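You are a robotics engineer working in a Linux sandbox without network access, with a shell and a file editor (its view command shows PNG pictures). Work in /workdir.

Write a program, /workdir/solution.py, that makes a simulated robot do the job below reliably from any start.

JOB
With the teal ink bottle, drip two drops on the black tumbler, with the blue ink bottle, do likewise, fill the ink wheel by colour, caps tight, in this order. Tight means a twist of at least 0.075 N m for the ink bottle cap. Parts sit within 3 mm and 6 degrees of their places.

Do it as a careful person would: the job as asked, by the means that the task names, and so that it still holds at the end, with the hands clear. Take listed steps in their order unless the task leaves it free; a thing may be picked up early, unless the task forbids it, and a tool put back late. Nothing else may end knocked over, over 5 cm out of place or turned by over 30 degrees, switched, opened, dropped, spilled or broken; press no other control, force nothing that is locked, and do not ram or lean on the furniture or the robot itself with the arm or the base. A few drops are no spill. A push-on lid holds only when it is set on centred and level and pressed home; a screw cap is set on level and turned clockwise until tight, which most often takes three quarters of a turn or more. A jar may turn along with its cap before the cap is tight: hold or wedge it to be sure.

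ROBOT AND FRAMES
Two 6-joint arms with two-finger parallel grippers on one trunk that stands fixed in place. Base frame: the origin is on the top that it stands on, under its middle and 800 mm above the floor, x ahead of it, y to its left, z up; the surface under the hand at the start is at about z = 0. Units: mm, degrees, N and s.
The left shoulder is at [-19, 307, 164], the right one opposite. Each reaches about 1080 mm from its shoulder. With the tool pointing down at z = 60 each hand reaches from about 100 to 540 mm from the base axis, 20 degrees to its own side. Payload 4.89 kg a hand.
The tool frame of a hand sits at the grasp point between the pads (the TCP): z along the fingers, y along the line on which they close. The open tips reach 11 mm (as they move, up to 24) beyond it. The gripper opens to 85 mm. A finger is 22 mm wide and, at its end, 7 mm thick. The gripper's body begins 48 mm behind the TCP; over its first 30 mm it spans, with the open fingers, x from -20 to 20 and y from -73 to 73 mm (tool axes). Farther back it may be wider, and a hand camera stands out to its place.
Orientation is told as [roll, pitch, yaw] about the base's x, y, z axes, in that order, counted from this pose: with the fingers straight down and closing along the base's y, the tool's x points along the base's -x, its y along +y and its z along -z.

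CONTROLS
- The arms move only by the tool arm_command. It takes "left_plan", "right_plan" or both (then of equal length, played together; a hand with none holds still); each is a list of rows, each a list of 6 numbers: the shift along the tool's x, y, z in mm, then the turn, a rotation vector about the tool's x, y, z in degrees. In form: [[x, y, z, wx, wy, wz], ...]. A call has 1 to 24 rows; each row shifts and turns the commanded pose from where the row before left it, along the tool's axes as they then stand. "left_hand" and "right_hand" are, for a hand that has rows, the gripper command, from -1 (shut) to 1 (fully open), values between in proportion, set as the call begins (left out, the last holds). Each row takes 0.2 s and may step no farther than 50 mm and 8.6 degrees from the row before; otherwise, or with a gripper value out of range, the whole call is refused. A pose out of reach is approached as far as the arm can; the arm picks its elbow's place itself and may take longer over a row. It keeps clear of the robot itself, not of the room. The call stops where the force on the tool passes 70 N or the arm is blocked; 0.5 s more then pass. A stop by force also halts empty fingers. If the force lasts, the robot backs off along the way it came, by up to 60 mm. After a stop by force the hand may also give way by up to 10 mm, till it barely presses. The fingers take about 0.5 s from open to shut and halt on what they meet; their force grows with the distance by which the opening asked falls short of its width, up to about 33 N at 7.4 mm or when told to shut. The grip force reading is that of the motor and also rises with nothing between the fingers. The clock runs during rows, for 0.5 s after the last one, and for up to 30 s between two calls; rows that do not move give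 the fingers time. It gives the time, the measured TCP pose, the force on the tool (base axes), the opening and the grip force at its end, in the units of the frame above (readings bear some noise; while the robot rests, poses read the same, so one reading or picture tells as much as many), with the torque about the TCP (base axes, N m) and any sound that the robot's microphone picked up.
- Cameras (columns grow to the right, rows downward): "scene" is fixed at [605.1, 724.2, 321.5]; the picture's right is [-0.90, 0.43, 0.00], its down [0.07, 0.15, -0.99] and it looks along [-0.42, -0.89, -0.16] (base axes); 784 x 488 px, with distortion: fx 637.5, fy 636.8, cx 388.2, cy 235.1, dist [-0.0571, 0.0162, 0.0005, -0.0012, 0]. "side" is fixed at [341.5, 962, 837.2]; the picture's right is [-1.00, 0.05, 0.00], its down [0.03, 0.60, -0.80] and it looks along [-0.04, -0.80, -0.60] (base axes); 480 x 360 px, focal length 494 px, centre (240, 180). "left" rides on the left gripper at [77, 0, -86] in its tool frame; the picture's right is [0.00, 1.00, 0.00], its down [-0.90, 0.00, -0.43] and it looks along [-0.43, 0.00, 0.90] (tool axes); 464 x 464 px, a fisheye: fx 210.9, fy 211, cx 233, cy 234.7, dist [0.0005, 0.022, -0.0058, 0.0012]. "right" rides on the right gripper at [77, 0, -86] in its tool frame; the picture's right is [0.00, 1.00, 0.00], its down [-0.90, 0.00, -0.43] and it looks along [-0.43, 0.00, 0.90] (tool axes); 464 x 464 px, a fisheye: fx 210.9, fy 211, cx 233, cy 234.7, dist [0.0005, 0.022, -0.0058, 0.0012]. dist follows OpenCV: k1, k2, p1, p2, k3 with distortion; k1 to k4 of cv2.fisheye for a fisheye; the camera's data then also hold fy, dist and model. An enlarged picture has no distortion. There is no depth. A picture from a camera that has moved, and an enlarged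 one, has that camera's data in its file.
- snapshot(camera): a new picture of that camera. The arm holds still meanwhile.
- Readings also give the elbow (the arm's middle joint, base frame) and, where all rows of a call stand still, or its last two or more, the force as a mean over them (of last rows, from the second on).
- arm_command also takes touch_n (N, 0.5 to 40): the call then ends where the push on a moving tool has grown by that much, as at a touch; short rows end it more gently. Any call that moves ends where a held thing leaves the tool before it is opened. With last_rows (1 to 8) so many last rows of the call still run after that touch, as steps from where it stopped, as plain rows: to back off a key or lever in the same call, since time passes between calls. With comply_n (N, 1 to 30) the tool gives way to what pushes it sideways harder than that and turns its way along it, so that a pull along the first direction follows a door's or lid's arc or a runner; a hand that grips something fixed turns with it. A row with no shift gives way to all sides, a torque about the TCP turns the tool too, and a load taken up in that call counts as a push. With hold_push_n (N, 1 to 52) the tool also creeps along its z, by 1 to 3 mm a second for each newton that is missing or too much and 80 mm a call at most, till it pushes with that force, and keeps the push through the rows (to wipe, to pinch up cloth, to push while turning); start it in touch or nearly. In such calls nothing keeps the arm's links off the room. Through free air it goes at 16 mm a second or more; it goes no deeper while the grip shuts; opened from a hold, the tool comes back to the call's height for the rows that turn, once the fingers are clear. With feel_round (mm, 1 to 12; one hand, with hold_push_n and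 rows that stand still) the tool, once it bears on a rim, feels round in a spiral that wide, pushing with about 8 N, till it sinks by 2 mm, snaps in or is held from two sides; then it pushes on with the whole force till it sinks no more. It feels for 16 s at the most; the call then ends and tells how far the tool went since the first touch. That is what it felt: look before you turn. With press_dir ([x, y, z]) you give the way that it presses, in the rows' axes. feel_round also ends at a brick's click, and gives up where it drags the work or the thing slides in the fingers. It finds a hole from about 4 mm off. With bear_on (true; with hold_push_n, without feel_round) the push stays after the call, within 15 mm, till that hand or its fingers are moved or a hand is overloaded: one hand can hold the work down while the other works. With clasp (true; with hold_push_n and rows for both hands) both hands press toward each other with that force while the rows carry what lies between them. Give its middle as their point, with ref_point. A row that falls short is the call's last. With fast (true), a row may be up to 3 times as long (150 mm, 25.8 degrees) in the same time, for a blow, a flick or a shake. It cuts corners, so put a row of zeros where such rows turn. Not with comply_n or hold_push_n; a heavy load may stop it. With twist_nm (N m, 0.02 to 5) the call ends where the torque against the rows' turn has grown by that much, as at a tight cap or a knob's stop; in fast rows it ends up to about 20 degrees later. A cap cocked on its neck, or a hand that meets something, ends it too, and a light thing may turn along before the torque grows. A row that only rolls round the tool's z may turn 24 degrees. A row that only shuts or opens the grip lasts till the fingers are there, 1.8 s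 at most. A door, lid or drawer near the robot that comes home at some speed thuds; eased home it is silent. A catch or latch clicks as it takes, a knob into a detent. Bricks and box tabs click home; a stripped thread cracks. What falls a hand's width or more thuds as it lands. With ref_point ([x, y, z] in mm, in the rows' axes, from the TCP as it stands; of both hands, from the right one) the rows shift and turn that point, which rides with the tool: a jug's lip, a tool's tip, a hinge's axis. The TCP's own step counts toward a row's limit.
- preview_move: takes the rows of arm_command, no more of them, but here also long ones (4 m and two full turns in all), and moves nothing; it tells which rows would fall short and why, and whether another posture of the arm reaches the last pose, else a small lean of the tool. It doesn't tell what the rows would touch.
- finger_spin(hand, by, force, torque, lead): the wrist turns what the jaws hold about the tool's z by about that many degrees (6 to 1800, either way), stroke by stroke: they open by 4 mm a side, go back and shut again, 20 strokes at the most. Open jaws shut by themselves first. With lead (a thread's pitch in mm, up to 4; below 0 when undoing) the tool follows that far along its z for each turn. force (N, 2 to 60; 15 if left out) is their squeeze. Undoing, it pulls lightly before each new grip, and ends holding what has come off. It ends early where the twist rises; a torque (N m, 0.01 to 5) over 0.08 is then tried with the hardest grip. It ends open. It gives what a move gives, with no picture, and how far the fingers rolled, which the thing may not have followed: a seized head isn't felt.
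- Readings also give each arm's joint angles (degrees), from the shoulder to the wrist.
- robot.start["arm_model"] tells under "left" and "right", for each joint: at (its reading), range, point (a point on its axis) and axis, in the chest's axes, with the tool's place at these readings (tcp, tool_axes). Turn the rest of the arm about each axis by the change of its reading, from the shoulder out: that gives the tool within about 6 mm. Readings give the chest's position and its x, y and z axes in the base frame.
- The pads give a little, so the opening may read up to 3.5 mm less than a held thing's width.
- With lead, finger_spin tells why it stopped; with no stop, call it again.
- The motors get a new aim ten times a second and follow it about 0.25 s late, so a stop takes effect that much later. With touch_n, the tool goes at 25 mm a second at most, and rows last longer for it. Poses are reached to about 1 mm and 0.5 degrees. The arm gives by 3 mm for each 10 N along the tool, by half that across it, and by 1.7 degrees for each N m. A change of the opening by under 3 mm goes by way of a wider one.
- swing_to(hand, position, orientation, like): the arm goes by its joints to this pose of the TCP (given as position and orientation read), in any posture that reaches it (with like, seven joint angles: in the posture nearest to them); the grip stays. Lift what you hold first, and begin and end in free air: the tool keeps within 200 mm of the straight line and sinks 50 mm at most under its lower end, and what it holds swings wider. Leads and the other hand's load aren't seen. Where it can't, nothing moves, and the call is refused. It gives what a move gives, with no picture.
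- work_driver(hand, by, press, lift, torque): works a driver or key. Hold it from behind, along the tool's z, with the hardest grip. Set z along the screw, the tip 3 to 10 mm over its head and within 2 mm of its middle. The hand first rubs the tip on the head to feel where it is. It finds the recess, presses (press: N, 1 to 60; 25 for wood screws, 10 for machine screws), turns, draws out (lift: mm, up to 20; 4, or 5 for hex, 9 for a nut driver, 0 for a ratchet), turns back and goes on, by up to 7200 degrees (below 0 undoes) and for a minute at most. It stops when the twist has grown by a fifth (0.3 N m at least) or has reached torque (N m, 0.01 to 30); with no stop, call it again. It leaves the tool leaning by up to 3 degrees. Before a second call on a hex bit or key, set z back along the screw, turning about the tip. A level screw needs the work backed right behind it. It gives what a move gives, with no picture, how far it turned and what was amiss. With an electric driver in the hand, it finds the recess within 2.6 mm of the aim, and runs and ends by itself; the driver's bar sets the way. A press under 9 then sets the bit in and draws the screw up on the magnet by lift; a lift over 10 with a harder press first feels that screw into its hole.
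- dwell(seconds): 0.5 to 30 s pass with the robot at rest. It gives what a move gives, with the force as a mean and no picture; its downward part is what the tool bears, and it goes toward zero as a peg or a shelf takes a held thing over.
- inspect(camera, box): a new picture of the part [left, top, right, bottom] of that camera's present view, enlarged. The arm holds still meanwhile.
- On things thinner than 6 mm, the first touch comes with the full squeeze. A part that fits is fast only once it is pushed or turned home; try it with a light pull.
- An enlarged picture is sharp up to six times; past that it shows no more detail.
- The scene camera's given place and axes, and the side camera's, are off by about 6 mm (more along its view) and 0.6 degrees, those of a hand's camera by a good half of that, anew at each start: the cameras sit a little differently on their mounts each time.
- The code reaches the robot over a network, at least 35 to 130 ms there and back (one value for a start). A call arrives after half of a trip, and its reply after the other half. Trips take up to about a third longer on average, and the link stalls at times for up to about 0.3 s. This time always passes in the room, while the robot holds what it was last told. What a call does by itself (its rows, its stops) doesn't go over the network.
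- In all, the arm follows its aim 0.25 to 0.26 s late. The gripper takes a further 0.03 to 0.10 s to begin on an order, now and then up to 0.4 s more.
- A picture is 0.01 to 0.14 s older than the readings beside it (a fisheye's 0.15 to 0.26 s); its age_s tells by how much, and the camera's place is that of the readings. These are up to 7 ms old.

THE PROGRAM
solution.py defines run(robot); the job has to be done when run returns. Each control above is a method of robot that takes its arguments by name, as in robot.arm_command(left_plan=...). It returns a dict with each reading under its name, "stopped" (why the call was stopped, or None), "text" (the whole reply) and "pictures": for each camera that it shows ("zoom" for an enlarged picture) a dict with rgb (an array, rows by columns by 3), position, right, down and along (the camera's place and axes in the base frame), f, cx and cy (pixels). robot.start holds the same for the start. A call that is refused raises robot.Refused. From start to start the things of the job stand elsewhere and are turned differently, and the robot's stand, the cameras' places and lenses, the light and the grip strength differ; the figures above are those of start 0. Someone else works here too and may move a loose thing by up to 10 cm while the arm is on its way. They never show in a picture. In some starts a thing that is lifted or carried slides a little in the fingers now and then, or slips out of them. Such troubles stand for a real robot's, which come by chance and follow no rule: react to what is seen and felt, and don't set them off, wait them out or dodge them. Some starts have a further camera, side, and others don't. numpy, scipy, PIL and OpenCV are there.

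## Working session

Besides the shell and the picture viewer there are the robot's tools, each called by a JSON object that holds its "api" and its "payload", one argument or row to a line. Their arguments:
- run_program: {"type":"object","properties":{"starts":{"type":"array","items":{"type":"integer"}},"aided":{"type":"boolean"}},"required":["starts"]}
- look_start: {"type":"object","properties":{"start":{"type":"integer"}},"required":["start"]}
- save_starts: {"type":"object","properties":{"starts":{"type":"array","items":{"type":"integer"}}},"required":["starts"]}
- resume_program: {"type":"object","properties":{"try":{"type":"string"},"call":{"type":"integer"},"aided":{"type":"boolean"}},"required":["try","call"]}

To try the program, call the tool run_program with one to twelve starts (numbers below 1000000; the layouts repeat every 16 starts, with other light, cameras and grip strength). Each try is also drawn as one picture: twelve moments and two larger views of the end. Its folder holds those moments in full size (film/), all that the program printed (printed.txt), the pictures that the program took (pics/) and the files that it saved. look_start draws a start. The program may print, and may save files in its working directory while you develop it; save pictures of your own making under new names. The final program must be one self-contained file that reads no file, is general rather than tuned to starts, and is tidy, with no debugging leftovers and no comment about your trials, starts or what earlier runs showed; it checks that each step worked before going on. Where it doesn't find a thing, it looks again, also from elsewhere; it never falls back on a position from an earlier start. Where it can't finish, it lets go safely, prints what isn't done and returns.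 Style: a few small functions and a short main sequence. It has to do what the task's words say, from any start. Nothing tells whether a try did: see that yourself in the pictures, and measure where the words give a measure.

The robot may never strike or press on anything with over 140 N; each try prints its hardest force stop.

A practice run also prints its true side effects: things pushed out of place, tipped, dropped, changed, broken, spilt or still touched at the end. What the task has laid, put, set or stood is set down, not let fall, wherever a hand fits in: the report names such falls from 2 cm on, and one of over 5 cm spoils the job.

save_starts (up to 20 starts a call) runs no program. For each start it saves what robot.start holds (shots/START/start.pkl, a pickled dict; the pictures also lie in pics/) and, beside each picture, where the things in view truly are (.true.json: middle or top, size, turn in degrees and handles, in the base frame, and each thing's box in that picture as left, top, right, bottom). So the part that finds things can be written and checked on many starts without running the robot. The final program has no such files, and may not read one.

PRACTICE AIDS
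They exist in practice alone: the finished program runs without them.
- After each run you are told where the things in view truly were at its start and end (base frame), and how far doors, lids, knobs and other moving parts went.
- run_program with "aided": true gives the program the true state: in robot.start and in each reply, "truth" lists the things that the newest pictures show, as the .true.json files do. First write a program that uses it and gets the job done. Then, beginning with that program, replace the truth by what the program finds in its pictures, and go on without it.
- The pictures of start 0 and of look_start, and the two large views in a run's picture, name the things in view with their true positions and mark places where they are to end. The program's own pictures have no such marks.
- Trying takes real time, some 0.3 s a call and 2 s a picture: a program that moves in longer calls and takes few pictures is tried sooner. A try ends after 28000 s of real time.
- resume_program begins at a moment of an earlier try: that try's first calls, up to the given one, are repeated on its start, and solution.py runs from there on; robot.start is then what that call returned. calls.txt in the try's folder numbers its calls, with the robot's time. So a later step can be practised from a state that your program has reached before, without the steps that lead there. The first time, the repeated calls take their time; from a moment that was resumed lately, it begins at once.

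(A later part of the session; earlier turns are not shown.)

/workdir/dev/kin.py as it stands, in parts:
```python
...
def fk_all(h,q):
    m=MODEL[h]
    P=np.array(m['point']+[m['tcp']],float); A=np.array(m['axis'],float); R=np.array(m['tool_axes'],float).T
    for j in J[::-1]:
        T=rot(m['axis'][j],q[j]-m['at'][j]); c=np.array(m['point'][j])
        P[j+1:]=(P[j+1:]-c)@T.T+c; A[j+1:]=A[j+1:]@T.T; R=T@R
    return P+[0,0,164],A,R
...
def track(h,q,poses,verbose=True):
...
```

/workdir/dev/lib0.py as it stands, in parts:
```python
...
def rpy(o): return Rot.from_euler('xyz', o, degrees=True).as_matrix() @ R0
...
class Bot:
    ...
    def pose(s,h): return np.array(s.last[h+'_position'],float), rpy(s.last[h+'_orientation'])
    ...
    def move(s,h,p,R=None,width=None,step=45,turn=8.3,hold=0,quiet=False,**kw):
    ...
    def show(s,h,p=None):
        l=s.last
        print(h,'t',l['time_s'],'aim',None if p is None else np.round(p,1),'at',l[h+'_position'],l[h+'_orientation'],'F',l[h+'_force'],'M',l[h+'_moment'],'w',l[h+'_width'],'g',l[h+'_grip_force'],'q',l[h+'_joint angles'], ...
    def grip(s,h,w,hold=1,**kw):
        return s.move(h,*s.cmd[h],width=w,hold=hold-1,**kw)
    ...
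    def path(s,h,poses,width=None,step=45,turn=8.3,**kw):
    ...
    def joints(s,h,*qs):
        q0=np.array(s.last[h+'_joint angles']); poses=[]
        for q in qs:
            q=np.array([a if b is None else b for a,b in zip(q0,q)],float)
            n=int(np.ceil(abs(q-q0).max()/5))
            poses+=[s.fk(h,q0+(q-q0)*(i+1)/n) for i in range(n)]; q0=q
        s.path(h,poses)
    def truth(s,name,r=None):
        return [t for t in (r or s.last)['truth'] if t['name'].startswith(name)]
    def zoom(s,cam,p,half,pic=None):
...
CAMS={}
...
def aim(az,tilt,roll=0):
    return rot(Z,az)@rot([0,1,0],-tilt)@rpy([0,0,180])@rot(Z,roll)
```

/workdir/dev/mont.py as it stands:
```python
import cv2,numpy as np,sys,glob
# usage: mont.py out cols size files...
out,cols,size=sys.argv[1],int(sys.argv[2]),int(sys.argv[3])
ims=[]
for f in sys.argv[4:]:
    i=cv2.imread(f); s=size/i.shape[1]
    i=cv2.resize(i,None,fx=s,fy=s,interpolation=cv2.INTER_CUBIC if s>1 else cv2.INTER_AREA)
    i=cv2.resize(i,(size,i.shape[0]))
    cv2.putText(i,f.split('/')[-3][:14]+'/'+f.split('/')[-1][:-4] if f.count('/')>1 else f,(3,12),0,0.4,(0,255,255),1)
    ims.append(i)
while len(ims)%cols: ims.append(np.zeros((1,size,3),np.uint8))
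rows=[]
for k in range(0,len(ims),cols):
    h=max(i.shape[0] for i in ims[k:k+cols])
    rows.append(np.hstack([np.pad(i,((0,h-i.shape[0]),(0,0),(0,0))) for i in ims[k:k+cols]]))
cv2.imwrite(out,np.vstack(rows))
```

```bash
cd /workdir; (cd dev; python3 -c "
from kin import *
np.set_printoptions(suppress=True,linewidth=200)
q0=[37.5,3.3,0,85.6,88.9,90,37.4]
for az in [180,160]:
  print(az)
  q=track('left',q0,[([330,-55,200],aim(az,0)),([330,-55,30],aim(az,70)),([330,-55,230],aim(az,90)),([330,100,230],aim(az,90,90)),([330,100,230],aim(az,100,165))])
for q in ([60,-30,0,50,20,90,0],[45,-45,0,60,15,90,0],[70,-45,0,90,45,90,0]): print(fk_all('right',q)[0].round())
")
cat dev/lib0.py > solution.py; cat >> solution.py <<'E'
def run(robot):
    b=Bot(robot); CAMS.update(robot.start['pictures'])
    t=np.array(b.truth('teal')[0]['centre'])
    b.move('left',[400,0,300])
    b.joints('right',[0,None,0,None,None,None,None],[10,-40,0,70,30,90,0],[60,-45,0,70,25,90,0])
    R=rpy([0,0,60])
    b.path('left',[([t[0],t[1],200],R),([t[0],t[1],130],R)],width=36)
    b.zoom('left',t,40)
    b.move('left',[t[0],t[1],80],step=20)
    robot.snapshot(camera='left')
    b.zoom('scene',t+[0,0,30],70)
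    b.grip('left',0)
    b.zoom('scene',t+[0,0,30],70)
    b.path('left',[([t[0],t[1],190],R),([330,-55,190],aim(180,0)),([330,-55,86],aim(180,0))],step=25)
    robot.snapshot(camera='left')
    b.move('left',[330,-55,76],step=2,touch_n=3)
    b.grip('left',45)
    b.move('left',[330,-55,140])
    b.move('left',[400,-55,75],aim(180,70))
    r=robot.snapshot(camera='left'); print(b.truth('teal',r))
    b.zoom('left',[330,-55,43],50)
    robot.snapshot(camera='scene')
E
```

```text
180
[330. -55. 200.] q [ 46.   9.   0. 103. 111.  90.  46.] elbow [ 99. 369. 584.] w1 [352. 105. 442.] w2 [261.  17. 442.] w3 [330. -55. 442.] zmin 442 err 0.0  
[330. -55.  30.] q [32. 49.  0. 78. 60. 60. 12.] elbow [328. 241. 441.] w1 [592.  73. 205.] w2 [524. -34. 205.] w3 [557. -55. 113.] zmin 205 err 0.0  
[330. -55. 230.] q [32. 47.  0. 61. 18. 58.  0.] elbow [322. 249. 452.] w1 [639.  53. 330.] w2 [572. -55. 330.] w3 [572. -55. 230.] zmin 211 err 0.0  
[330. 100. 230.] q [ 19.  35.   0.  83.  28.  71. -90.] elbow [286. 334. 513.] w1 [614. 220. 330.] w2 [572. 100. 330.] w3 [572. 100. 230.] zmin 330 err 0.0  
[330. 100. 230.] q [  19.   39.    0.   82.   21.   71. -168.] elbow [313. 324. 492.] w1 [628. 214. 286.] w2 [586.  94. 286.] w3 [568. 100. 188.] zmin 286 err 0.0  
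160
[330. -55. 200.] q [ 46.   9.   0. 103. 111.  90.  26.] elbow [ 99. 369. 584.] w1 [352. 105. 442.] w2 [261.  17. 442.] w3 [330. -55. 442.] zmin 442 err 0.0  
[330. -55.  30.] q [38. 55.  0. 65. 52. 73.  6.] elbow [330. 198. 406.] w1 [594. -11. 206.] w2 [ 516. -111.  206.] w3 [ 544. -133.  113.] zmin 206 err 0.0  
[330. -55. 230.] q [38. 56.  0. 45. 11. 72.  0.] elbow [332. 199. 405.] w1 [636. -38. 330.] w2 [ 558. -138.  330.] w3 [ 557. -138.  230.] zmin 213 err 0.0  
[330. 100. 230.] q [ 27.  39.   0.  75.  25.  83. -90.] elbow [297. 292. 493.] w1 [615. 130. 330.] w2 [558.  17. 330.] w3 [557.  17. 230.] zmin 330 err 0.0  
[330. 100. 230.] q [  27.   44.    0.   74.   18.   83. -166.] elbow [319. 281. 471.] w1 [627. 124. 286.] w2 [570.  11. 286.] w3 [554.  18. 188.] zmin 286 err 0.0  
[[  60. -420.  164.]
 [ -60. -351.  164.]
 [ -60. -351.  164.]
 [ -52. -601.  532.]
 [  15. -484.  900.]
 [ -95. -421.  900.]
 [ -45. -334.  801.]
 [ -45. -334.  658.]]
[[  60. -420.  164.]
 [ -38. -322.  164.]
 [ -38. -322.  164.]
 [-157. -628.  465.]
 [ -86. -556.  843.]
 [-176. -466.  843.]
 [-105. -395.  743.]
 [-105. -395.  601.]]
[[  60. -420.  164.]
 [ -70. -373.  164.]
 [ -70. -373.  164.]
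 [ -49. -700.  465.]
 [  45. -440.  742.]
 [ -74. -396.  742.]
 [ -40. -302.  642.]
 [ -40. -302.  500.]]
```

{"api": "run_program", "payload": {
  "starts": [2],
  "aided": true
}}

```text
start 2: the program ran to its end; ended at 22 s after 18 calls; force stops 0; side effects: none; picture: runs/006_start2/film.png
truly, at the start (base frame, mm): teal ink bottle middle [223.0, -201.0, 43.0], turned -82.0 degrees; black tumbler middle [350.0, 135.0, 96.0], turned 0.0 degrees; blue ink bottle middle [211.0, -258.0, 43.0], turned -70.0 degrees; red ink bottle middle [275.0, -173.0, 43.0], turned 78.0 degrees; orange ink bottle middle [363.0, -347.0, 43.0], turned -89.0 degrees; yellow ink bottle middle [297.0, -229.0, 43.0], turned -81.0 degrees; green ink bottle middle [283.0, -277.0, 43.0], turned -88.0 degrees; purple ink bottle middle [184.0, -313.0, 43.0], turned -62.0 degrees; pink ink bottle middle [234.0, -380.0, 43.0], turned 95.0 degrees; white ink bottle middle [187.0, -99.0, 43.0], turned -85.0 degrees; ink bottle cap middle [180.0, -166.0, 17.0], turned -101.0 degrees; ink bottle cap middle [162.0, -233.0, 17.0], turned -90.0 degrees; ink bottle cap middle [299.0, -397.0, 73.0], turned -106.0 degrees; ink bottle cap middle [234.0, -380.0, 73.0], turned 95.0 degrees; ink bottle cap middle [363.0, -347.0, 73.0], turned -89.0 degrees; turner arm middle [350.0, 245.0, 96.0], turned 0.0 degrees
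truly, at the end (base frame, mm): teal ink bottle middle [330.0, -56.0, 43.0], turned -141.0 degrees; black tumbler middle [350.0, 135.0, 96.0], turned 0.0 degrees; blue ink bottle middle [211.0, -258.0, 43.0], turned -70.0 degrees; red ink bottle middle [275.0, -173.0, 43.0], turned 78.0 degrees; orange ink bottle middle [363.0, -347.0, 43.0], turned -89.0 degrees; yellow ink bottle middle [297.0, -229.0, 43.0], turned -81.0 degrees; green ink bottle middle [283.0, -277.0, 43.0], turned -88.0 degrees; purple ink bottle middle [184.0, -313.0, 43.0], turned -62.0 degrees; pink ink bottle middle [234.0, -380.0, 43.0], turned 95.0 degrees; white ink bottle middle [187.0, -99.0, 43.0], turned -85.0 degrees; ink bottle cap middle [180.0, -166.0, 17.0], turned -101.0 degrees; ink bottle cap middle [162.0, -233.0, 17.0], turned -90.0 degrees; ink wheel middle [416.0, -200.0, 13.0], turned -90.0 degrees; parchment sheet middle [365.0, 89.0, 1.0], its own corners [[202.0, 272.0, 0.0], [224.0, -112.0, 5.0], [529.0, -94.0, 5.0], [505.0, 290.0, 0.0]], 100% lying open; dial middle [550.0, -120.0, 48.0], turned to 0.0 degrees (shut 0.0, open 355.0); ink bottle cap middle [275.0, -173.0, 73.0], turned 78.0 degrees
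truly, parts that move: dial turns from 0 (shut) to 355 (open) degrees: 0 at the start, 0 to 0 on the way, 0 at the end
ht joints allow a turn about the tool's z of": [170.0, -170.0]}
left t 9.0 aim [ 223. -201.  130.] at [222.7, -201.3, 129.8] [0.0, 0.1, 60.1] F [-0.8, -0.5, -0.3] M [0.01, -0.02, -0.01] w 36.6 g 0.1 q [63.3, 24.8, 0.0, 92.2, 117.1, 89.9, 123.3]  {"left joints allow a turn about the tool's z of": [290.0, -50.0]}
left t 10.3 aim [ 223. -201.   80.] at [223.2, -200.6, 79.6] [0.0, 0.1, 60.0] F [0.2, 0.3, 0.4] M [0.02, 0.0, -0.03] w 36.6 g 0.1 q [63.2, 28.2, 0.0, 95.5, 123.7, 89.9, 123.2]  {"left joints allow a turn about the tool's z of": [290.0, -50.0]}
left t 11.4 aim [ 223. -201.   80.] at [223.2, -200.6, 79.8] [0.0, 0.2, 60.0] F [0.0, -0.9, -0.7] M [0.0, 0.01, -0.01] w 14.7 g 39.4 q [63.2, 28.1, 0.0, 95.5, 123.8, 89.9, 123.2]  {"left joints allow a turn about the tool's z of": [290.0, -50.0]}
left t 15.6 aim [330. -55.  86.] at [330.1, -55.4, 85.2] [-0.1, 0.0, 0.2] F [-1.1, -0.2, -0.2] M [0.01, 0.01, 0.0] w 14.7 g 39.9 q [46.2, 16.8, 0.0, 111.7, 128.5, 89.9, 46.4]  {"left joints allow a turn about the tool's z of": [220.0, -120.0]}
left t 17.3 aim [330. -55.  76.] at [330.4, -55.7, 80.0] [-0.1, 0.0, 0.2] F [-1.1, -0.3, 0.3] M [0.02, 0.05, 0.0] w 14.7 g 39.6 q [46.2, 17.3, 0.0, 111.8, 129.2, 89.9, 46.4] STOP stopped in row 5 (left hand): the force on the tool changed by as much as was asked; the commanded pose now lies on the row's line, as far along as the tool got {"left joints allow a turn about the tool's z of": [220.0, -120.0], 'stopped in row 5 (left hand)': "the force on the tool changed by as much as was asked; the commanded pose now lies on the row's line, as far along as the tool got"}
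left t 18.2 aim [330.4 -55.7  80. ] at [330.4, -54.9, 80.0] [-0.1, 0.0, 0.2] F [0.0, -0.1, -0.8] M [-0.01, 0.03, -0.01] w 45.3 g 0.1 q [46.1, 17.2, 0.0, 112.0, 129.3, 89.9, 46.3]  {"left joints allow a turn about the tool's z of": [220.0, -120.0]}
left t 19.2 aim [330. -55. 140.] at [329.5, -54.1, 139.7] [-0.1, 0.0, 0.2] F [0.4, -0.5, 0.6] M [0.0, -0.02, 0.03] w 45.3 g 0.2 q [46.1, 12.2, 0.0, 108.1, 120.4, 89.9, 46.3]  {"left joints allow a turn about the tool's z of": [220.0, -120.0]}
left t 21.6 aim [400. -55.  75.] at [399.6, -54.5, 75.5] [-0.1, 69.7, -0.1] F [-0.4, 0.6, -0.3] M [-0.03, 0.0, -0.01] w 45.3 g 0.1 q [29.5, 52.2, 0.0, 64.0, 49.2, 62.5, 11.0]  {"left joints allow a turn about the tool's z of": [180.0, -160.0]}
[{'name': 'teal ink bottle', 'centre': [330.0, -56.0, 43.0], 'size': [29.0, 29.0, 86.0], 'yaw': -141.0, 'tilt': 0, 'foot_top_z': [0.0, 86.0]}]
```

```bash
cd /workdir; python3 dev/mont.py view/a.png 3 600 $(ls runs/006_start2/pics/*.png | grep -v 000_); cat runs/006_start2/calls.txt | tail -5
```

```text
14 19.2 s arm_command
15 21.6 s arm_command
16 21.6 s snapshot
17 21.7 s inspect
18 21.7 s snapshot
```

View /workdir/view/a.png

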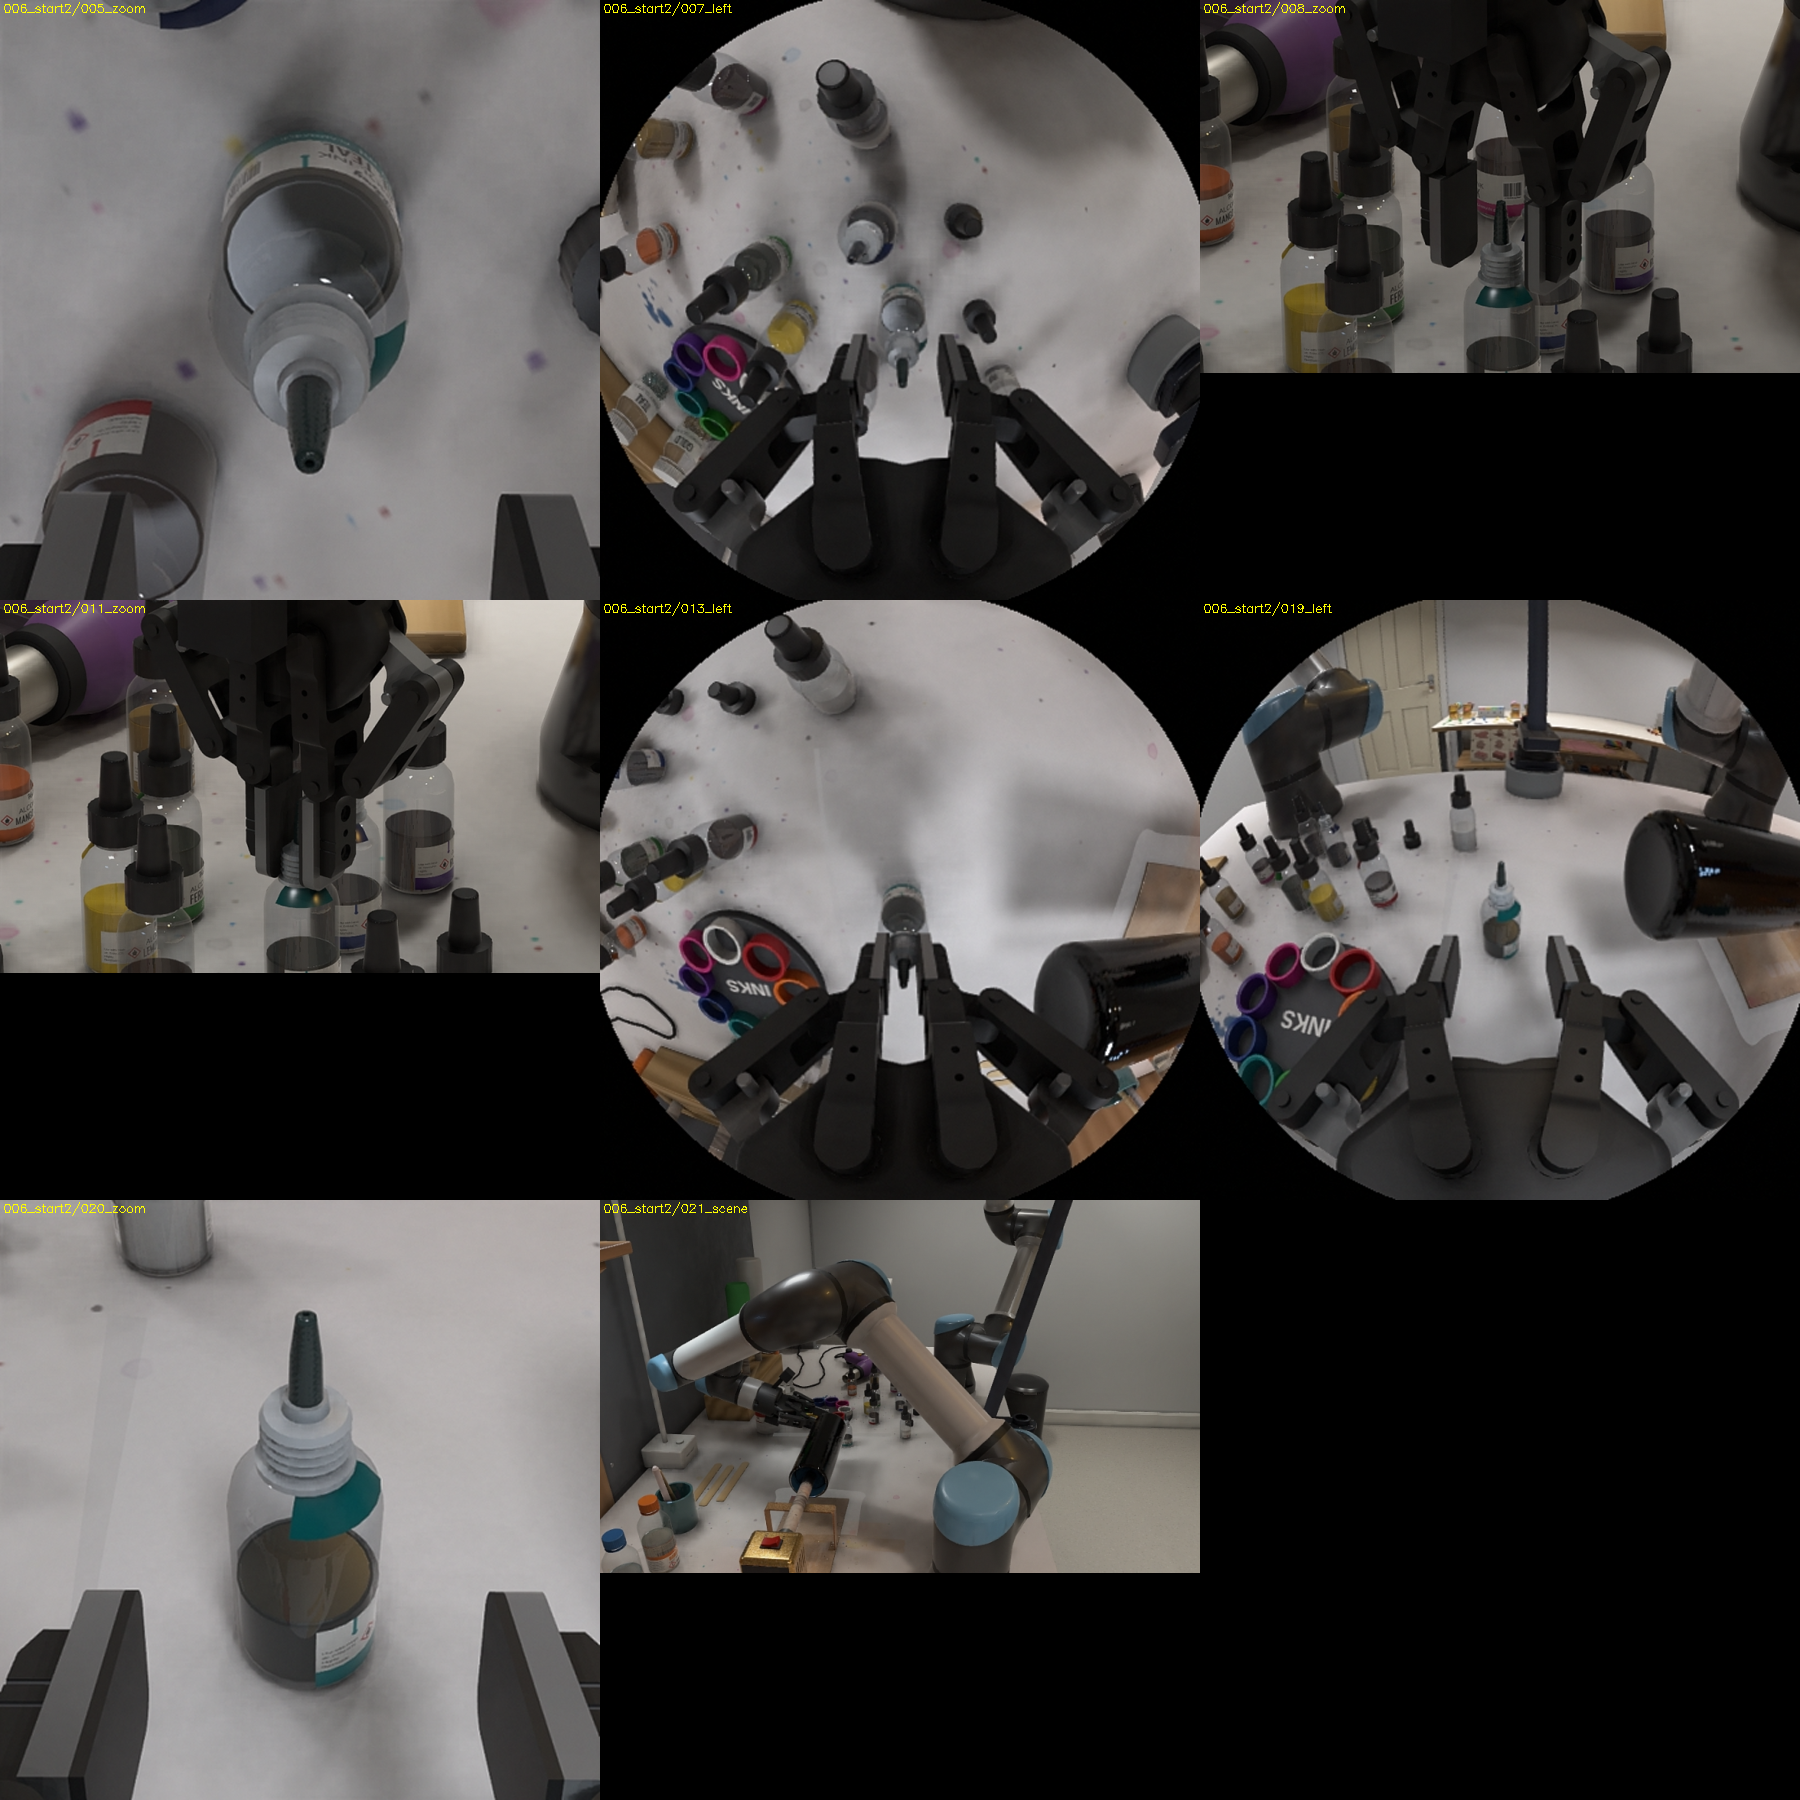

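```bash
cd /workdir; python3 - <<'E' > dev/cams2.py
import pickle,numpy as np
d=pickle.load(open('/workdir/shots/2/start.pkl','rb'))
print('CAMS.update(',{c:{k:(v.tolist() if hasattr(v,'tolist') else v) for k,v in d['pictures'][c].items() if k!='rgb'} for c in ('scene','side')},')')
E
cat dev/lib0.py dev/cams2.py > solution.py; cat >> solution.py <<'E'
def run(robot):
    b=Bot(robot)
    b.move('left',[375,-56,48],aim(180,70))
    b.move('left',[335,-56,32],aim(180,70),step=15)
    for w in (30,27,24):
        b.grip('left',w,hold=2)
    robot.snapshot(camera='left')
    b.path('left',[([330,-55,150],aim(180,70)),([340,110,225],aim(180,90))],step=30)
    r=robot.snapshot(camera='left'); print(b.truth('teal',r),b.truth('black',r),b.truth('ink wh',r))
    b.path('left',[([340,110,225],aim(180,90,80)),([335,110,225],aim(180,95,168))])
    p,R=b.pose('left'); tip=p+R@[53,0,-14]
    for i in range(4):
        r=b.zoom('left',tip,25); print(r['time_s'])
        robot.dwell(seconds=1)
    r=robot.snapshot(camera='left'); print(b.truth('teal',r),b.truth('black',r))
    b.zoom('scene',tip,100)
E
```

```text
(no output)
```

{"api": "resume_program", "payload": {
  "try": "006_start2",
  "call": 15,
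  "aided": true
}}

```text
start 2: the program crashed; ended at 34 s after 10 calls; force stops 0; side effects: ink teal is still touched; picture: runs/007_start2/film.png
truly, at the start (base frame, mm): teal ink bottle middle [223.0, -201.0, 43.0], turned -82.0 degrees; black tumbler middle [350.0, 135.0, 96.0], turned 0.0 degrees; blue ink bottle middle [211.0, -258.0, 43.0], turned -70.0 degrees; red ink bottle middle [275.0, -173.0, 43.0], turned 78.0 degrees; orange ink bottle middle [363.0, -347.0, 43.0], turned -89.0 degrees; yellow ink bottle middle [297.0, -229.0, 43.0], turned -81.0 degrees; green ink bottle middle [283.0, -277.0, 43.0], turned -88.0 degrees; purple ink bottle middle [184.0, -313.0, 43.0], turned -62.0 degrees; pink ink bottle middle [234.0, -380.0, 43.0], turned 95.0 degrees; white ink bottle middle [187.0, -99.0, 43.0], turned -85.0 degrees; ink bottle cap middle [180.0, -166.0, 17.0], turned -101.0 degrees; ink bottle cap middle [162.0, -233.0, 17.0], turned -90.0 degrees; ink bottle cap middle [299.0, -397.0, 73.0], turned -106.0 degrees; ink bottle cap middle [234.0, -380.0, 73.0], turned 95.0 degrees; ink bottle cap middle [363.0, -347.0, 73.0], turned -89.0 degrees; turner arm middle [350.0, 245.0, 96.0], turned 0.0 degrees
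truly, at the end (base frame, mm): teal ink bottle middle [335.0, 112.0, 212.0], turned 138.0 degrees; black tumbler middle [350.0, 135.0, 96.0], turned 180.0 degrees; blue ink bottle middle [211.0, -258.0, 43.0], turned -70.0 degrees; red ink bottle middle [275.0, -173.0, 43.0], turned 78.0 degrees; orange ink bottle middle [363.0, -347.0, 43.0], turned -89.0 degrees; yellow ink bottle middle [297.0, -229.0, 43.0], turned -81.0 degrees; green ink bottle middle [283.0, -277.0, 43.0], turned -88.0 degrees; purple ink bottle middle [184.0, -313.0, 43.0], turned -62.0 degrees; pink ink bottle middle [234.0, -380.0, 43.0], turned 95.0 degrees; white ink bottle middle [187.0, -99.0, 43.0], turned -85.0 degrees; ink bottle cap middle [180.0, -166.0, 17.0], turned -101.0 degrees; ink bottle cap middle [162.0, -233.0, 17.0], turned -90.0 degrees; turner arm middle [350.0, 245.0, 96.0], turned 180.0 degrees; parchment sheet middle [365.0, 89.0, 1.0], its own corners [[202.0, 272.0, 0.0], [224.0, -112.0, 5.0], [529.0, -94.0, 5.0], [506.0, 290.0, 0.0]], 100% lying open; ink bottle cap middle [187.0, -99.0, 73.0], turned -85.0 degrees; stir stick middle [555.0, 117.0, 1.0], turned -92.0 degrees
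truly, parts that move: dial turns from 0 (shut) to 355 (open) degrees: 0 at the start, 0 to 0 on the way, 0 at the end
left t 22.3 aim [375. -56.  48.] at [375.0, -55.6, 48.1] [-0.2, 70.5, -0.2] F [-0.3, 0.5, 0.3] M [0.02, 0.02, -0.02] w 45.1 g 0.0 q [30.5, 52.2, 0.0, 68.9, 53.5, 61.4, 11.1]  {"left joints allow a turn about the tool's z of": [180.0, -160.0]}
left t 23.5 aim [335. -56.  32.] at [334.9, -55.8, 30.6] [-0.2, 70.4, -0.2] F [0.2, 0.4, -1.0] M [-0.02, 0.0, 0.04] w 45.1 g 0.1 q [32.3, 49.9, 0.0, 76.6, 59.4, 59.8, 11.9]  {"left joints allow a turn about the tool's z of": [180.0, -160.0]}
left t 24.6 aim [335. -56.  32.] at [335.0, -55.8, 30.6] [-0.2, 70.4, -0.2] F [0.5, 0.2, -0.7] M [0.02, 0.03, -0.02] w 30.4 g 0.1 q [32.3, 49.9, 0.0, 76.6, 59.4, 59.8, 11.9]  {"left joints allow a turn about the tool's z of": [180.0, -160.0]}
left t 25.6 aim [335. -56.  32.] at [334.8, -55.7, 31.5] [-0.2, 70.4, -0.2] F [0.1, 0.5, -0.3] M [-0.03, -0.05, 0.01] w 27.8 g 1.2 q [32.3, 49.9, 0.0, 76.6, 59.3, 59.8, 11.9]  {"left joints allow a turn about the tool's z of": [180.0, -160.0]}
left t 26.7 aim [335. -56.  32.] at [334.8, -55.7, 31.4] [-0.2, 70.4, -0.2] F [0.0, -0.4, -0.2] M [0.0, 0.02, -0.05] w 27.8 g 19.0 q [32.3, 49.9, 0.0, 76.6, 59.3, 59.8, 11.9]  {"left joints allow a turn about the tool's z of": [180.0, -160.0]}
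left t 29.6 aim [340. 110. 225.] at [340.8, 111.0, 224.8] [151.7, 89.5, 151.8] F [0.4, 0.1, -1.5] M [-0.01, -0.02, 0.02] w 27.8 g 19.8 q [17.8, 35.7, 0.0, 82.6, 27.9, 72.1, 0.1]  {"left joints allow a turn about the tool's z of": [170.0, -170.0]}
[{'name': 'teal ink bottle', 'centre': [341.0, 111.0, 238.0], 'size': [29.0, 29.0, 86.0], 'yaw': -139.0, 'tilt': 20, 'foot_top_z': [190.0, 285.0]}] [{'name': 'black tumbler', 'centre': [350.0, 135.0, 96.0], 'size': [75.0, 75.0, 217.0], 'yaw': -180.0, 'tilt': 90, 'foot_top_z': [44.0, 147.0]}] []
left t 34.4 aim [335. 110. 225.] at [336.0, 109.0, 224.4] [-114.5, -76.7, -66.2] F [-0.3, -0.3, 0.2] M [-0.01, -0.02, 0.03] w 27.8 g 19.0 q [18.2, 37.8, 0.0, 82.7, 24.7, 72.0, -169.6]  {"left joints allow a turn about the tool's z of": [0.0, -340.0]}
Traceback (most recent call last):
  File "solution.py", line 94, in run
    r=b.zoom('left',tip,25); print(r['time_s'])
                                   ~^^^^^^^^^^
KeyError: 'time_s'
```

```bash
cd /workdir; cat dev/lib0.py dev/cams2.py > solution.py; cat >> solution.py <<'E'
def run(robot):
    b=Bot(robot)
    b.move('left',[375,-56,48],aim(180,70))
    b.move('left',[335,-56,32],aim(180,70),step=15)
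    for w in (30,26.3):
        b.grip('left',w,hold=2)
    b.path('left',[([330,-55,150],aim(180,70)),([340,110,225],aim(180,90))],step=30)
    r=robot.snapshot(camera='left'); print(b.truth('teal',r),b.truth('black',r),r.keys())
    b.path('left',[([340,110,225],aim(180,90,80)),([335,110,225],aim(180,95,168))])
    p,R=b.pose('left'); tip=p+R@[60,0,-14]
    for i in range(4):
        r=b.zoom('left',tip,25)
        b.last=robot.dwell(seconds=1); b.show('left')
    r=robot.snapshot(camera='left'); print(b.truth('teal',r),b.truth('black',r))
    b.zoom('scene',tip,100)
E
```

```text
(no output)
```

{"api": "resume_program", "payload": {
  "try": "006_start2",
  "call": 15,
  "aided": true
}}

```text
start 2: the program ran to its end; ended at 40 s after 17 calls; force stops 0; side effects: ink teal is still touched; picture: runs/008_start2/film.png
truly, at the start (base frame, mm): teal ink bottle middle [223.0, -201.0, 43.0], turned -82.0 degrees; black tumbler middle [350.0, 135.0, 96.0], turned 0.0 degrees; blue ink bottle middle [211.0, -258.0, 43.0], turned -70.0 degrees; red ink bottle middle [275.0, -173.0, 43.0], turned 78.0 degrees; orange ink bottle middle [363.0, -347.0, 43.0], turned -89.0 degrees; yellow ink bottle middle [297.0, -229.0, 43.0], turned -81.0 degrees; green ink bottle middle [283.0, -277.0, 43.0], turned -88.0 degrees; purple ink bottle middle [184.0, -313.0, 43.0], turned -62.0 degrees; pink ink bottle middle [234.0, -380.0, 43.0], turned 95.0 degrees; white ink bottle middle [187.0, -99.0, 43.0], turned -85.0 degrees; ink bottle cap middle [180.0, -166.0, 17.0], turned -101.0 degrees; ink bottle cap middle [162.0, -233.0, 17.0], turned -90.0 degrees; ink bottle cap middle [299.0, -397.0, 73.0], turned -106.0 degrees; ink bottle cap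 middle [234.0, -380.0, 73.0], turned 95.0 degrees; ink bottle cap middle [363.0, -347.0, 73.0], turned -89.0 degrees; turner arm middle [350.0, 245.0, 96.0], turned 0.0 degrees
truly, at the end (base frame, mm): teal ink bottle middle [335.0, 112.0, 212.0], turned 138.0 degrees; black tumbler middle [350.0, 135.0, 96.0], turned 1.0 degrees; blue ink bottle middle [211.0, -258.0, 43.0], turned -70.0 degrees; red ink bottle middle [275.0, -173.0, 43.0], turned 78.0 degrees; orange ink bottle middle [363.0, -347.0, 43.0], turned -89.0 degrees; yellow ink bottle middle [297.0, -229.0, 43.0], turned -81.0 degrees; green ink bottle middle [283.0, -277.0, 43.0], turned -88.0 degrees; purple ink bottle middle [184.0, -313.0, 43.0], turned -62.0 degrees; pink ink bottle middle [234.0, -380.0, 43.0], turned 95.0 degrees; white ink bottle middle [187.0, -99.0, 43.0], turned -85.0 degrees; ink bottle cap middle [180.0, -166.0, 17.0], turned -101.0 degrees; ink bottle cap middle [162.0, -233.0, 17.0], turned -90.0 degrees; turner arm middle [350.0, 245.0, 96.0], turned 1.0 degrees; parchment sheet middle [365.0, 89.0, 1.0], its own corners [[202.0, 272.0, 0.0], [224.0, -112.0, 5.0], [529.0, -94.0, 5.0], [506.0, 290.0, 0.0]], 100% lying open; ink bottle cap middle [187.0, -99.0, 73.0], turned -85.0 degrees; stir stick middle [555.0, 117.0, 1.0], turned -92.0 degrees
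truly, parts that move: dial turns from 0 (shut) to 355 (open) degrees: 0 at the start, 0 to 0 on the way, 0 at the end
] [-0.3, 70.4, -0.3] F [0.4, 0.2, -0.8] M [-0.02, 0.0, 0.02] w 45.1 g 0.1 q [32.3, 49.9, 0.0, 76.6, 59.3, 59.8, 11.9]  {"left joints allow a turn about the tool's z of": [180.0, -160.0]}
left t 24.6 aim [335. -56.  32.] at [334.8, -56.1, 31.2] [-0.2, 70.3, -0.2] F [0.1, -0.2, 0.2] M [0.01, 0.01, 0.02] w 30.6 g 0.0 q [32.3, 49.9, 0.0, 76.6, 59.4, 59.8, 11.9]  {"left joints allow a turn about the tool's z of": [180.0, -160.0]}
left t 25.6 aim [335. -56.  32.] at [334.8, -56.0, 31.2] [-0.2, 70.3, -0.2] F [0.1, 0.6, -0.2] M [-0.03, -0.05, 0.01] w 27.8 g 3.8 q [32.3, 49.9, 0.0, 76.6, 59.4, 59.8, 11.9]  {"left joints allow a turn about the tool's z of": [180.0, -160.0]}
left t 28.3 aim [340. 110. 225.] at [342.1, 109.5, 224.8] [123.6, 89.9, 123.7] F [0.0, -0.4, -0.4] M [0.0, 0.0, -0.02] w 27.8 g 4.1 q [17.9, 35.7, 0.0, 82.3, 28.0, 72.0, 0.1]  {"left joints allow a turn about the tool's z of": [170.0, -170.0]}
[{'name': 'teal ink bottle', 'centre': [342.0, 110.0, 238.0], 'size': [29.0, 29.0, 86.0], 'yaw': -139.0, 'tilt': 20, 'foot_top_z': [190.0, 285.0]}] [{'name': 'black tumbler', 'centre': [350.0, 135.0, 96.0], 'size': [75.0, 75.0, 217.0], 'yaw': -180.0, 'tilt': 90, 'foot_top_z': [51.0, 140.0]}] dict_keys(['stopped', 'text', 'taken', 'truth', 'pictures'])
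left t 33.2 aim [335. 110. 225.] at [335.9, 109.4, 224.4] [-114.5, -76.7, -66.1] F [0.5, 0.1, -1.6] M [-0.01, -0.01, 0.03] w 27.8 g 4.7 q [18.2, 37.8, 0.0, 82.8, 24.8, 71.9, -169.6]  {"left joints allow a turn about the tool's z of": [0.0, -340.0]}
left t 34.8 aim None at [335.9, 109.2, 224.6] [-113.8, -76.6, -66.9] F [0.3, -0.3, -0.5] M [-0.02, -0.01, 0.01] w 27.8 g 3.8 q [18.2, 37.7, 0.0, 82.7, 24.8, 71.9, -169.5]  {}
left t 36.4 aim None at [335.9, 109.2, 224.6] [-113.8, -76.6, -66.9] F [0.7, 0.1, 0.2] M [0.0, -0.02, 0.03] w 27.8 g 4.6 q [18.2, 37.7, 0.0, 82.7, 24.8, 71.9, -169.5]  {}
left t 38.0 aim None at [335.9, 109.2, 224.6] [-113.8, -76.6, -66.9] F [0.4, 0.4, -0.4] M [-0.02, 0.0, 0.01] w 27.8 g 3.8 q [18.2, 37.7, 0.0, 82.7, 24.8, 71.9, -169.5]  {}
left t 39.6 aim None at [335.9, 109.2, 224.6] [-113.8, -76.6, -66.9] F [1.1, 0.1, 0.0] M [0.02, -0.01, 0.01] w 27.8 g 4.2 q [18.2, 37.7, 0.0, 82.7, 24.8, 71.9, -169.5]  {}
[{'name': 'teal ink bottle', 'centre': [335.0, 112.0, 212.0], 'size': [29.0, 29.0, 86.0], 'yaw': 138.0, 'tilt': 162, 'foot_top_z': [166.0, 258.0]}] [{'name': 'black tumbler', 'centre': [350.0, 135.0, 96.0], 'size': [75.0, 75.0, 217.0], 'yaw': 3.0, 'tilt': 90, 'foot_top_z': [57.0, 134.0]}]
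```

```bash
cd /workdir; python3 dev/mont.py view/a.png 4 464 $(ls runs/008_start2/pics/*.png | grep -v 000_); cat runs/008_start2/calls.txt | tail -15
```

```text
18 24.6 s arm_command
19 25.6 s arm_command
20 28.3 s arm_command
21 28.4 s snapshot
22 33.2 s arm_command
23 33.2 s inspect
24 34.8 s dwell
25 34.9 s inspect
26 36.4 s dwell
27 36.5 s inspect
28 38.0 s dwell
29 38.1 s inspect
30 39.6 s dwell
31 39.7 s snapshot
32 39.8 s inspect
```

View /workdir/view/a.png

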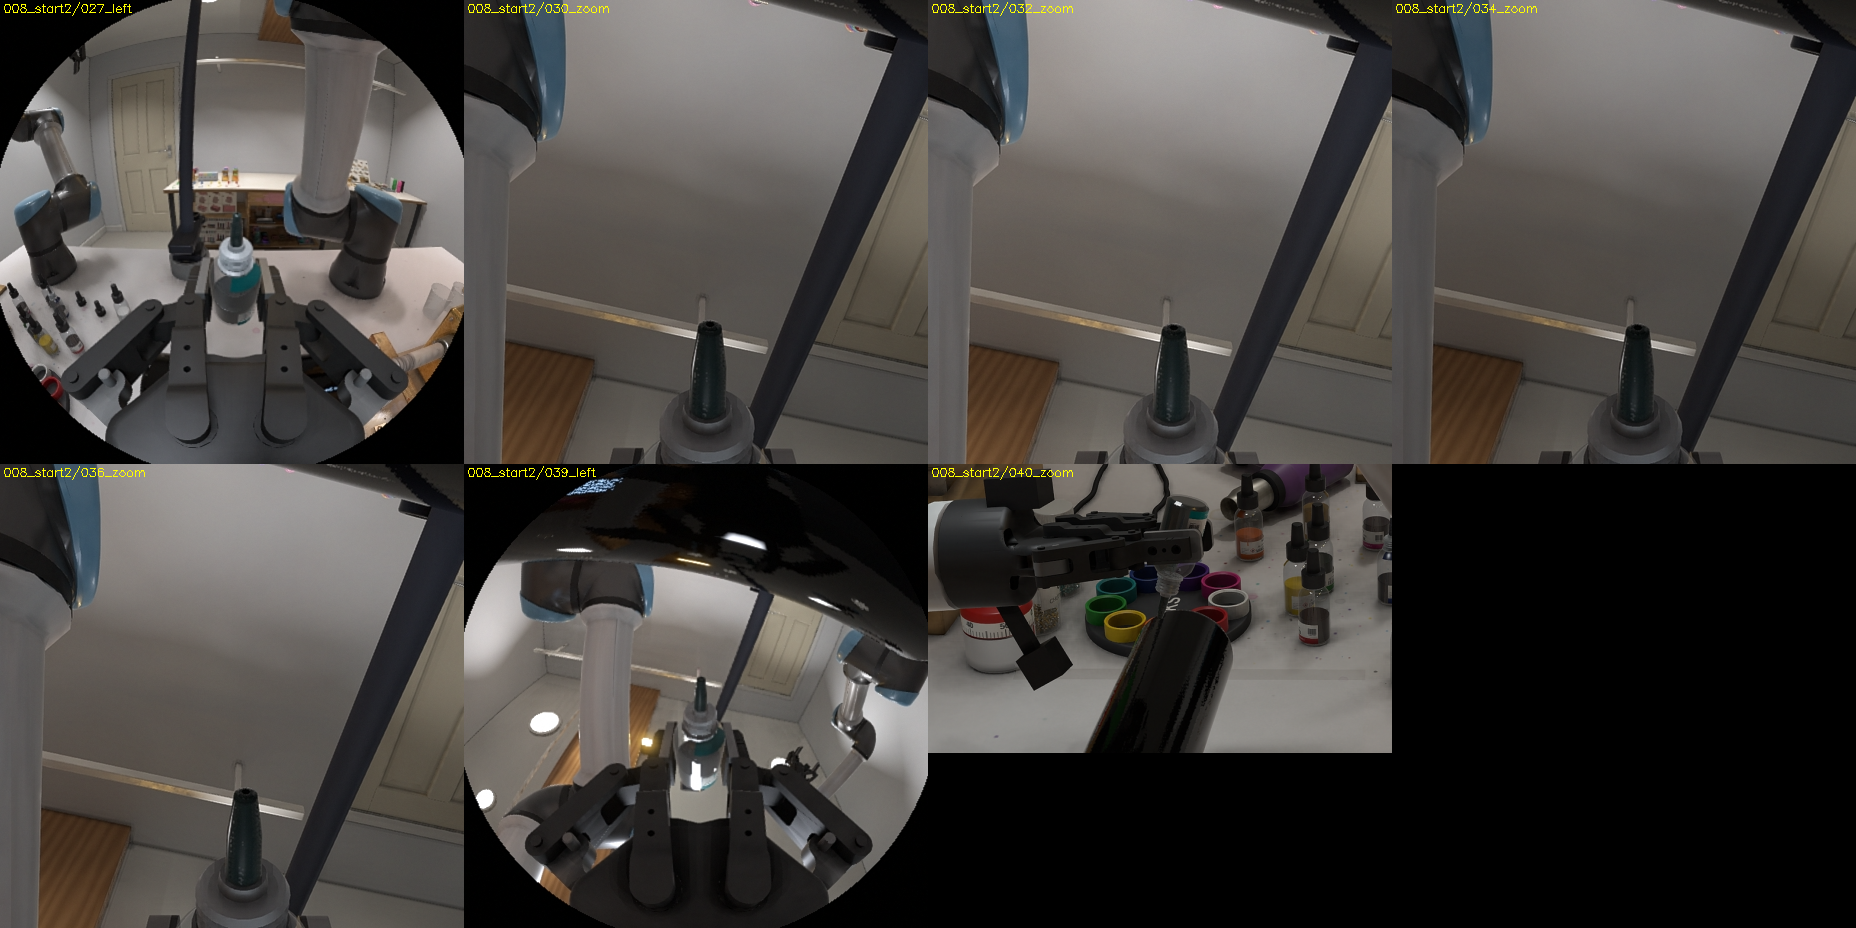

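```bash
cd /workdir; cat dev/lib0.py dev/cams2.py > solution.py; cat >> solution.py <<'E'
import time
def run(robot):
    b=Bot(robot)
    b.move('left',[361,110,220])
    p,R=b.pose('left'); tip=p+R@[60,0,-19]
    b.grip('left',23.1); print(b.last['text'])
    for i in range(22):
        r=b.zoom('left',tip,22); time.sleep(0.1)
    b.grip('left',26.3); print(b.last['text'])
    r=robot.snapshot(camera='left'); print(b.truth('teal',r),b.truth('black',r))
    b.zoom('scene',[350,120,120],70)
E
```

```text
(no output)
```

{"api": "resume_program", "payload": {
  "try": "008_start2",
  "call": 22,
  "aided": true
}}

```text
start 2: the program ran to its end; ended at 40 s after 27 calls; force stops 0; side effects: none; picture: runs/009_start2/film.png
truly, at the start (base frame, mm): teal ink bottle middle [223.0, -201.0, 43.0], turned -82.0 degrees; black tumbler middle [350.0, 135.0, 96.0], turned 0.0 degrees; blue ink bottle middle [211.0, -258.0, 43.0], turned -70.0 degrees; red ink bottle middle [275.0, -173.0, 43.0], turned 78.0 degrees; orange ink bottle middle [363.0, -347.0, 43.0], turned -89.0 degrees; yellow ink bottle middle [297.0, -229.0, 43.0], turned -81.0 degrees; green ink bottle middle [283.0, -277.0, 43.0], turned -88.0 degrees; purple ink bottle middle [184.0, -313.0, 43.0], turned -62.0 degrees; pink ink bottle middle [234.0, -380.0, 43.0], turned 95.0 degrees; white ink bottle middle [187.0, -99.0, 43.0], turned -85.0 degrees; ink bottle cap middle [180.0, -166.0, 17.0], turned -101.0 degrees; ink bottle cap middle [162.0, -233.0, 17.0], turned -90.0 degrees; ink bottle cap middle [299.0, -397.0, 73.0], turned -106.0 degrees; ink bottle cap middle [234.0, -380.0, 73.0], turned 95.0 degrees; ink bottle cap middle [363.0, -347.0, 73.0], turned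 -89.0 degrees; turner arm middle [350.0, 245.0, 96.0], turned 0.0 degrees
truly, at the end (base frame, mm): teal ink bottle middle [245.0, 113.0, 14.0], turned 114.0 degrees; black tumbler middle [350.0, 135.0, 96.0], turned 1.0 degrees; blue ink bottle middle [211.0, -258.0, 43.0], turned -70.0 degrees; red ink bottle middle [275.0, -173.0, 43.0], turned 78.0 degrees; orange ink bottle middle [363.0, -347.0, 43.0], turned -89.0 degrees; yellow ink bottle middle [297.0, -229.0, 43.0], turned -81.0 degrees; green ink bottle middle [283.0, -277.0, 43.0], turned -88.0 degrees; purple ink bottle middle [184.0, -313.0, 43.0], turned -62.0 degrees; pink ink bottle middle [234.0, -380.0, 43.0], turned 95.0 degrees; white ink bottle middle [187.0, -99.0, 43.0], turned -85.0 degrees; ink bottle cap middle [180.0, -166.0, 17.0], turned -101.0 degrees; ink bottle cap middle [162.0, -233.0, 17.0], turned -90.0 degrees; turner arm middle [350.0, 245.0, 96.0], turned 1.0 degrees; parchment sheet middle [365.0, 89.0, 1.0], its own corners [[202.0, 272.0, 0.0], [224.0, -112.0, 5.0], [529.0, -94.0, 5.0], [505.0, 290.0, 0.0]], 100% lying open; stir stick middle [555.0, 117.0, 1.0], turned -92.0 degrees; ink bottle cap middle [187.0, -99.0, 73.0], turned -85.0 degrees
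truly, parts that move: dial turns from 0 (shut) to 355 (open) degrees: 0 at the start, 0 to 0 on the way, 0 at the end
.9 q [17.4, 40.6, 0.0, 78.3, 23.3, 72.8, -169.4]  {"left joints allow a turn about the tool's z of": [0.0, -340.0]}
left t 34.9 aim [361. 110. 220.] at [361.0, 110.3, 220.5] [-113.6, -76.6, -67.1] F [0.8, -0.6, -0.6] M [-0.02, -0.01, 0.03] w 27.9 g 24.2 q [17.4, 40.6, 0.0, 78.3, 23.3, 72.8, -169.4]  {"left joints allow a turn about the tool's z of": [0.0, -340.0]}
time_s: 34.9
left_position: [361.0, 110.3, 220.5]
left_orientation: [-113.6, -76.6, -67.1]
left_force: [0.8, -0.6, -0.6]
left_mean force: [0.1, 0.11, -0.51]
left_moment: [-0.02, -0.01, 0.03]
left_width: 27.9
left_grip_force: 24.2
left_joint angles: [17.4, 40.6, 0.0, 78.3, 23.3, 72.8, -169.4]
left_elbow: [325.8, 329.4, 485.0]
right_position: [-73.4, -382.9, 577.7]
right_orientation: [0.1, 0.0, 59.8]
right_force: [1.5, -0.2, 0.6]
right_mean force: [0.0, 0.06, 0.37]
right_moment: [-0.01, -0.01, -0.02]
right_width: 85.3
right_grip_force: 0.2
right_joint angles: [61.0, -44.9, 0.0, 70.2, 25.3, 89.9, 1.2]
right_elbow: [-90.4, -677.6, 467.1]
left joints allow a turn about the tool's z of: [0.0, -340.0]
chest position: [0.1, 0.0, 164.1]
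chest axes: [[1.0, 0.0, 0.0], [0.0, 1.0, 0.0], [0.0, 0.0, 1.0]]
left t 39.8 aim [361. 110. 220.] at [361.1, 110.3, 220.4] [-113.6, -76.6, -67.1] F [0.1, -0.2, 0.2] M [0.01, 0.01, 0.02] w 26.6 g 0.0 q [17.4, 40.6, 0.0, 78.3, 23.3, 72.8, -169.4]  {"left joints allow a turn about the tool's z of": [0.0, -340.0]}
time_s: 39.8
left_position: [361.1, 110.3, 220.4]
left_orientation: [-113.6, -76.6, -67.1]
left_force: [0.1, -0.2, 0.2]
left_mean force: [0.15, 0.22, -0.2]
left_moment: [0.01, 0.01, 0.02]
left_width: 26.6
left_grip_force: 0.0
left_joint angles: [17.4, 40.6, 0.0, 78.3, 23.3, 72.8, -169.4]
left_elbow: [325.8, 329.4, 485.0]
right_position: [-73.4, -382.9, 577.7]
right_orientation: [0.1, 0.0, 59.8]
right_force: [-0.8, 0.8, -0.2]
right_mean force: [-0.26, 0.18, 0.25]
right_moment: [-0.03, 0.0, 0.02]
right_width: 85.3
right_grip_force: 0.0
right_joint angles: [61.0, -44.9, 0.0, 70.2, 25.3, 89.9, 1.2]
right_elbow: [-90.4, -677.6, 467.1]
left joints allow a turn about the tool's z of: [0.0, -340.0]
chest position: [0.1, 0.0, 164.1]
chest axes: [[1.0, 0.0, 0.0], [0.0, 1.0, 0.0], [0.0, 0.0, 1.0]]
[{'name': 'teal ink bottle', 'centre': [245.0, 114.0, 14.0], 'size': [29.0, 29.0, 86.0], 'yaw': 114.0, 'tilt': 91, 'foot_top_z': [-2.0, 30.0]}] [{'name': 'black tumbler', 'centre': [350.0, 135.0, 96.0], 'size': [75.0, 75.0, 217.0], 'yaw': 1.0, 'tilt': 90, 'foot_top_z': [56.0, 136.0]}]
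```

```bash
cd /workdir; python3 dev/mont.py view/a.png 8 240 $(ls runs/009_start2/pics/*.png | grep -v 000_); cat runs/009_start2/calls.txt | tail -28 | tr '\n' ';'
```

```text
22 33.2 s arm_command;23 33.9 s arm_command;24 34.9 s arm_command;25 34.9 s inspect;26 35.1 s inspect;27 35.3 s inspect;28 35.4 s inspect;29 35.6 s inspect;30 35.8 s inspect;31 35.9 s inspect;32 36.1 s inspect;33 36.3 s inspect;34 36.4 s inspect;35 36.6 s inspect;36 36.8 s inspect;37 36.9 s inspect;38 37.1 s inspect;39 37.3 s inspect;40 37.4 s inspect;41 37.6 s inspect;42 37.8 s inspect;43 37.9 s inspect;44 38.1 s inspect;45 38.3 s inspect;46 38.4 s inspect;47 39.8 s arm_command;48 39.9 s snapshot;49 39.9 s inspect;
```

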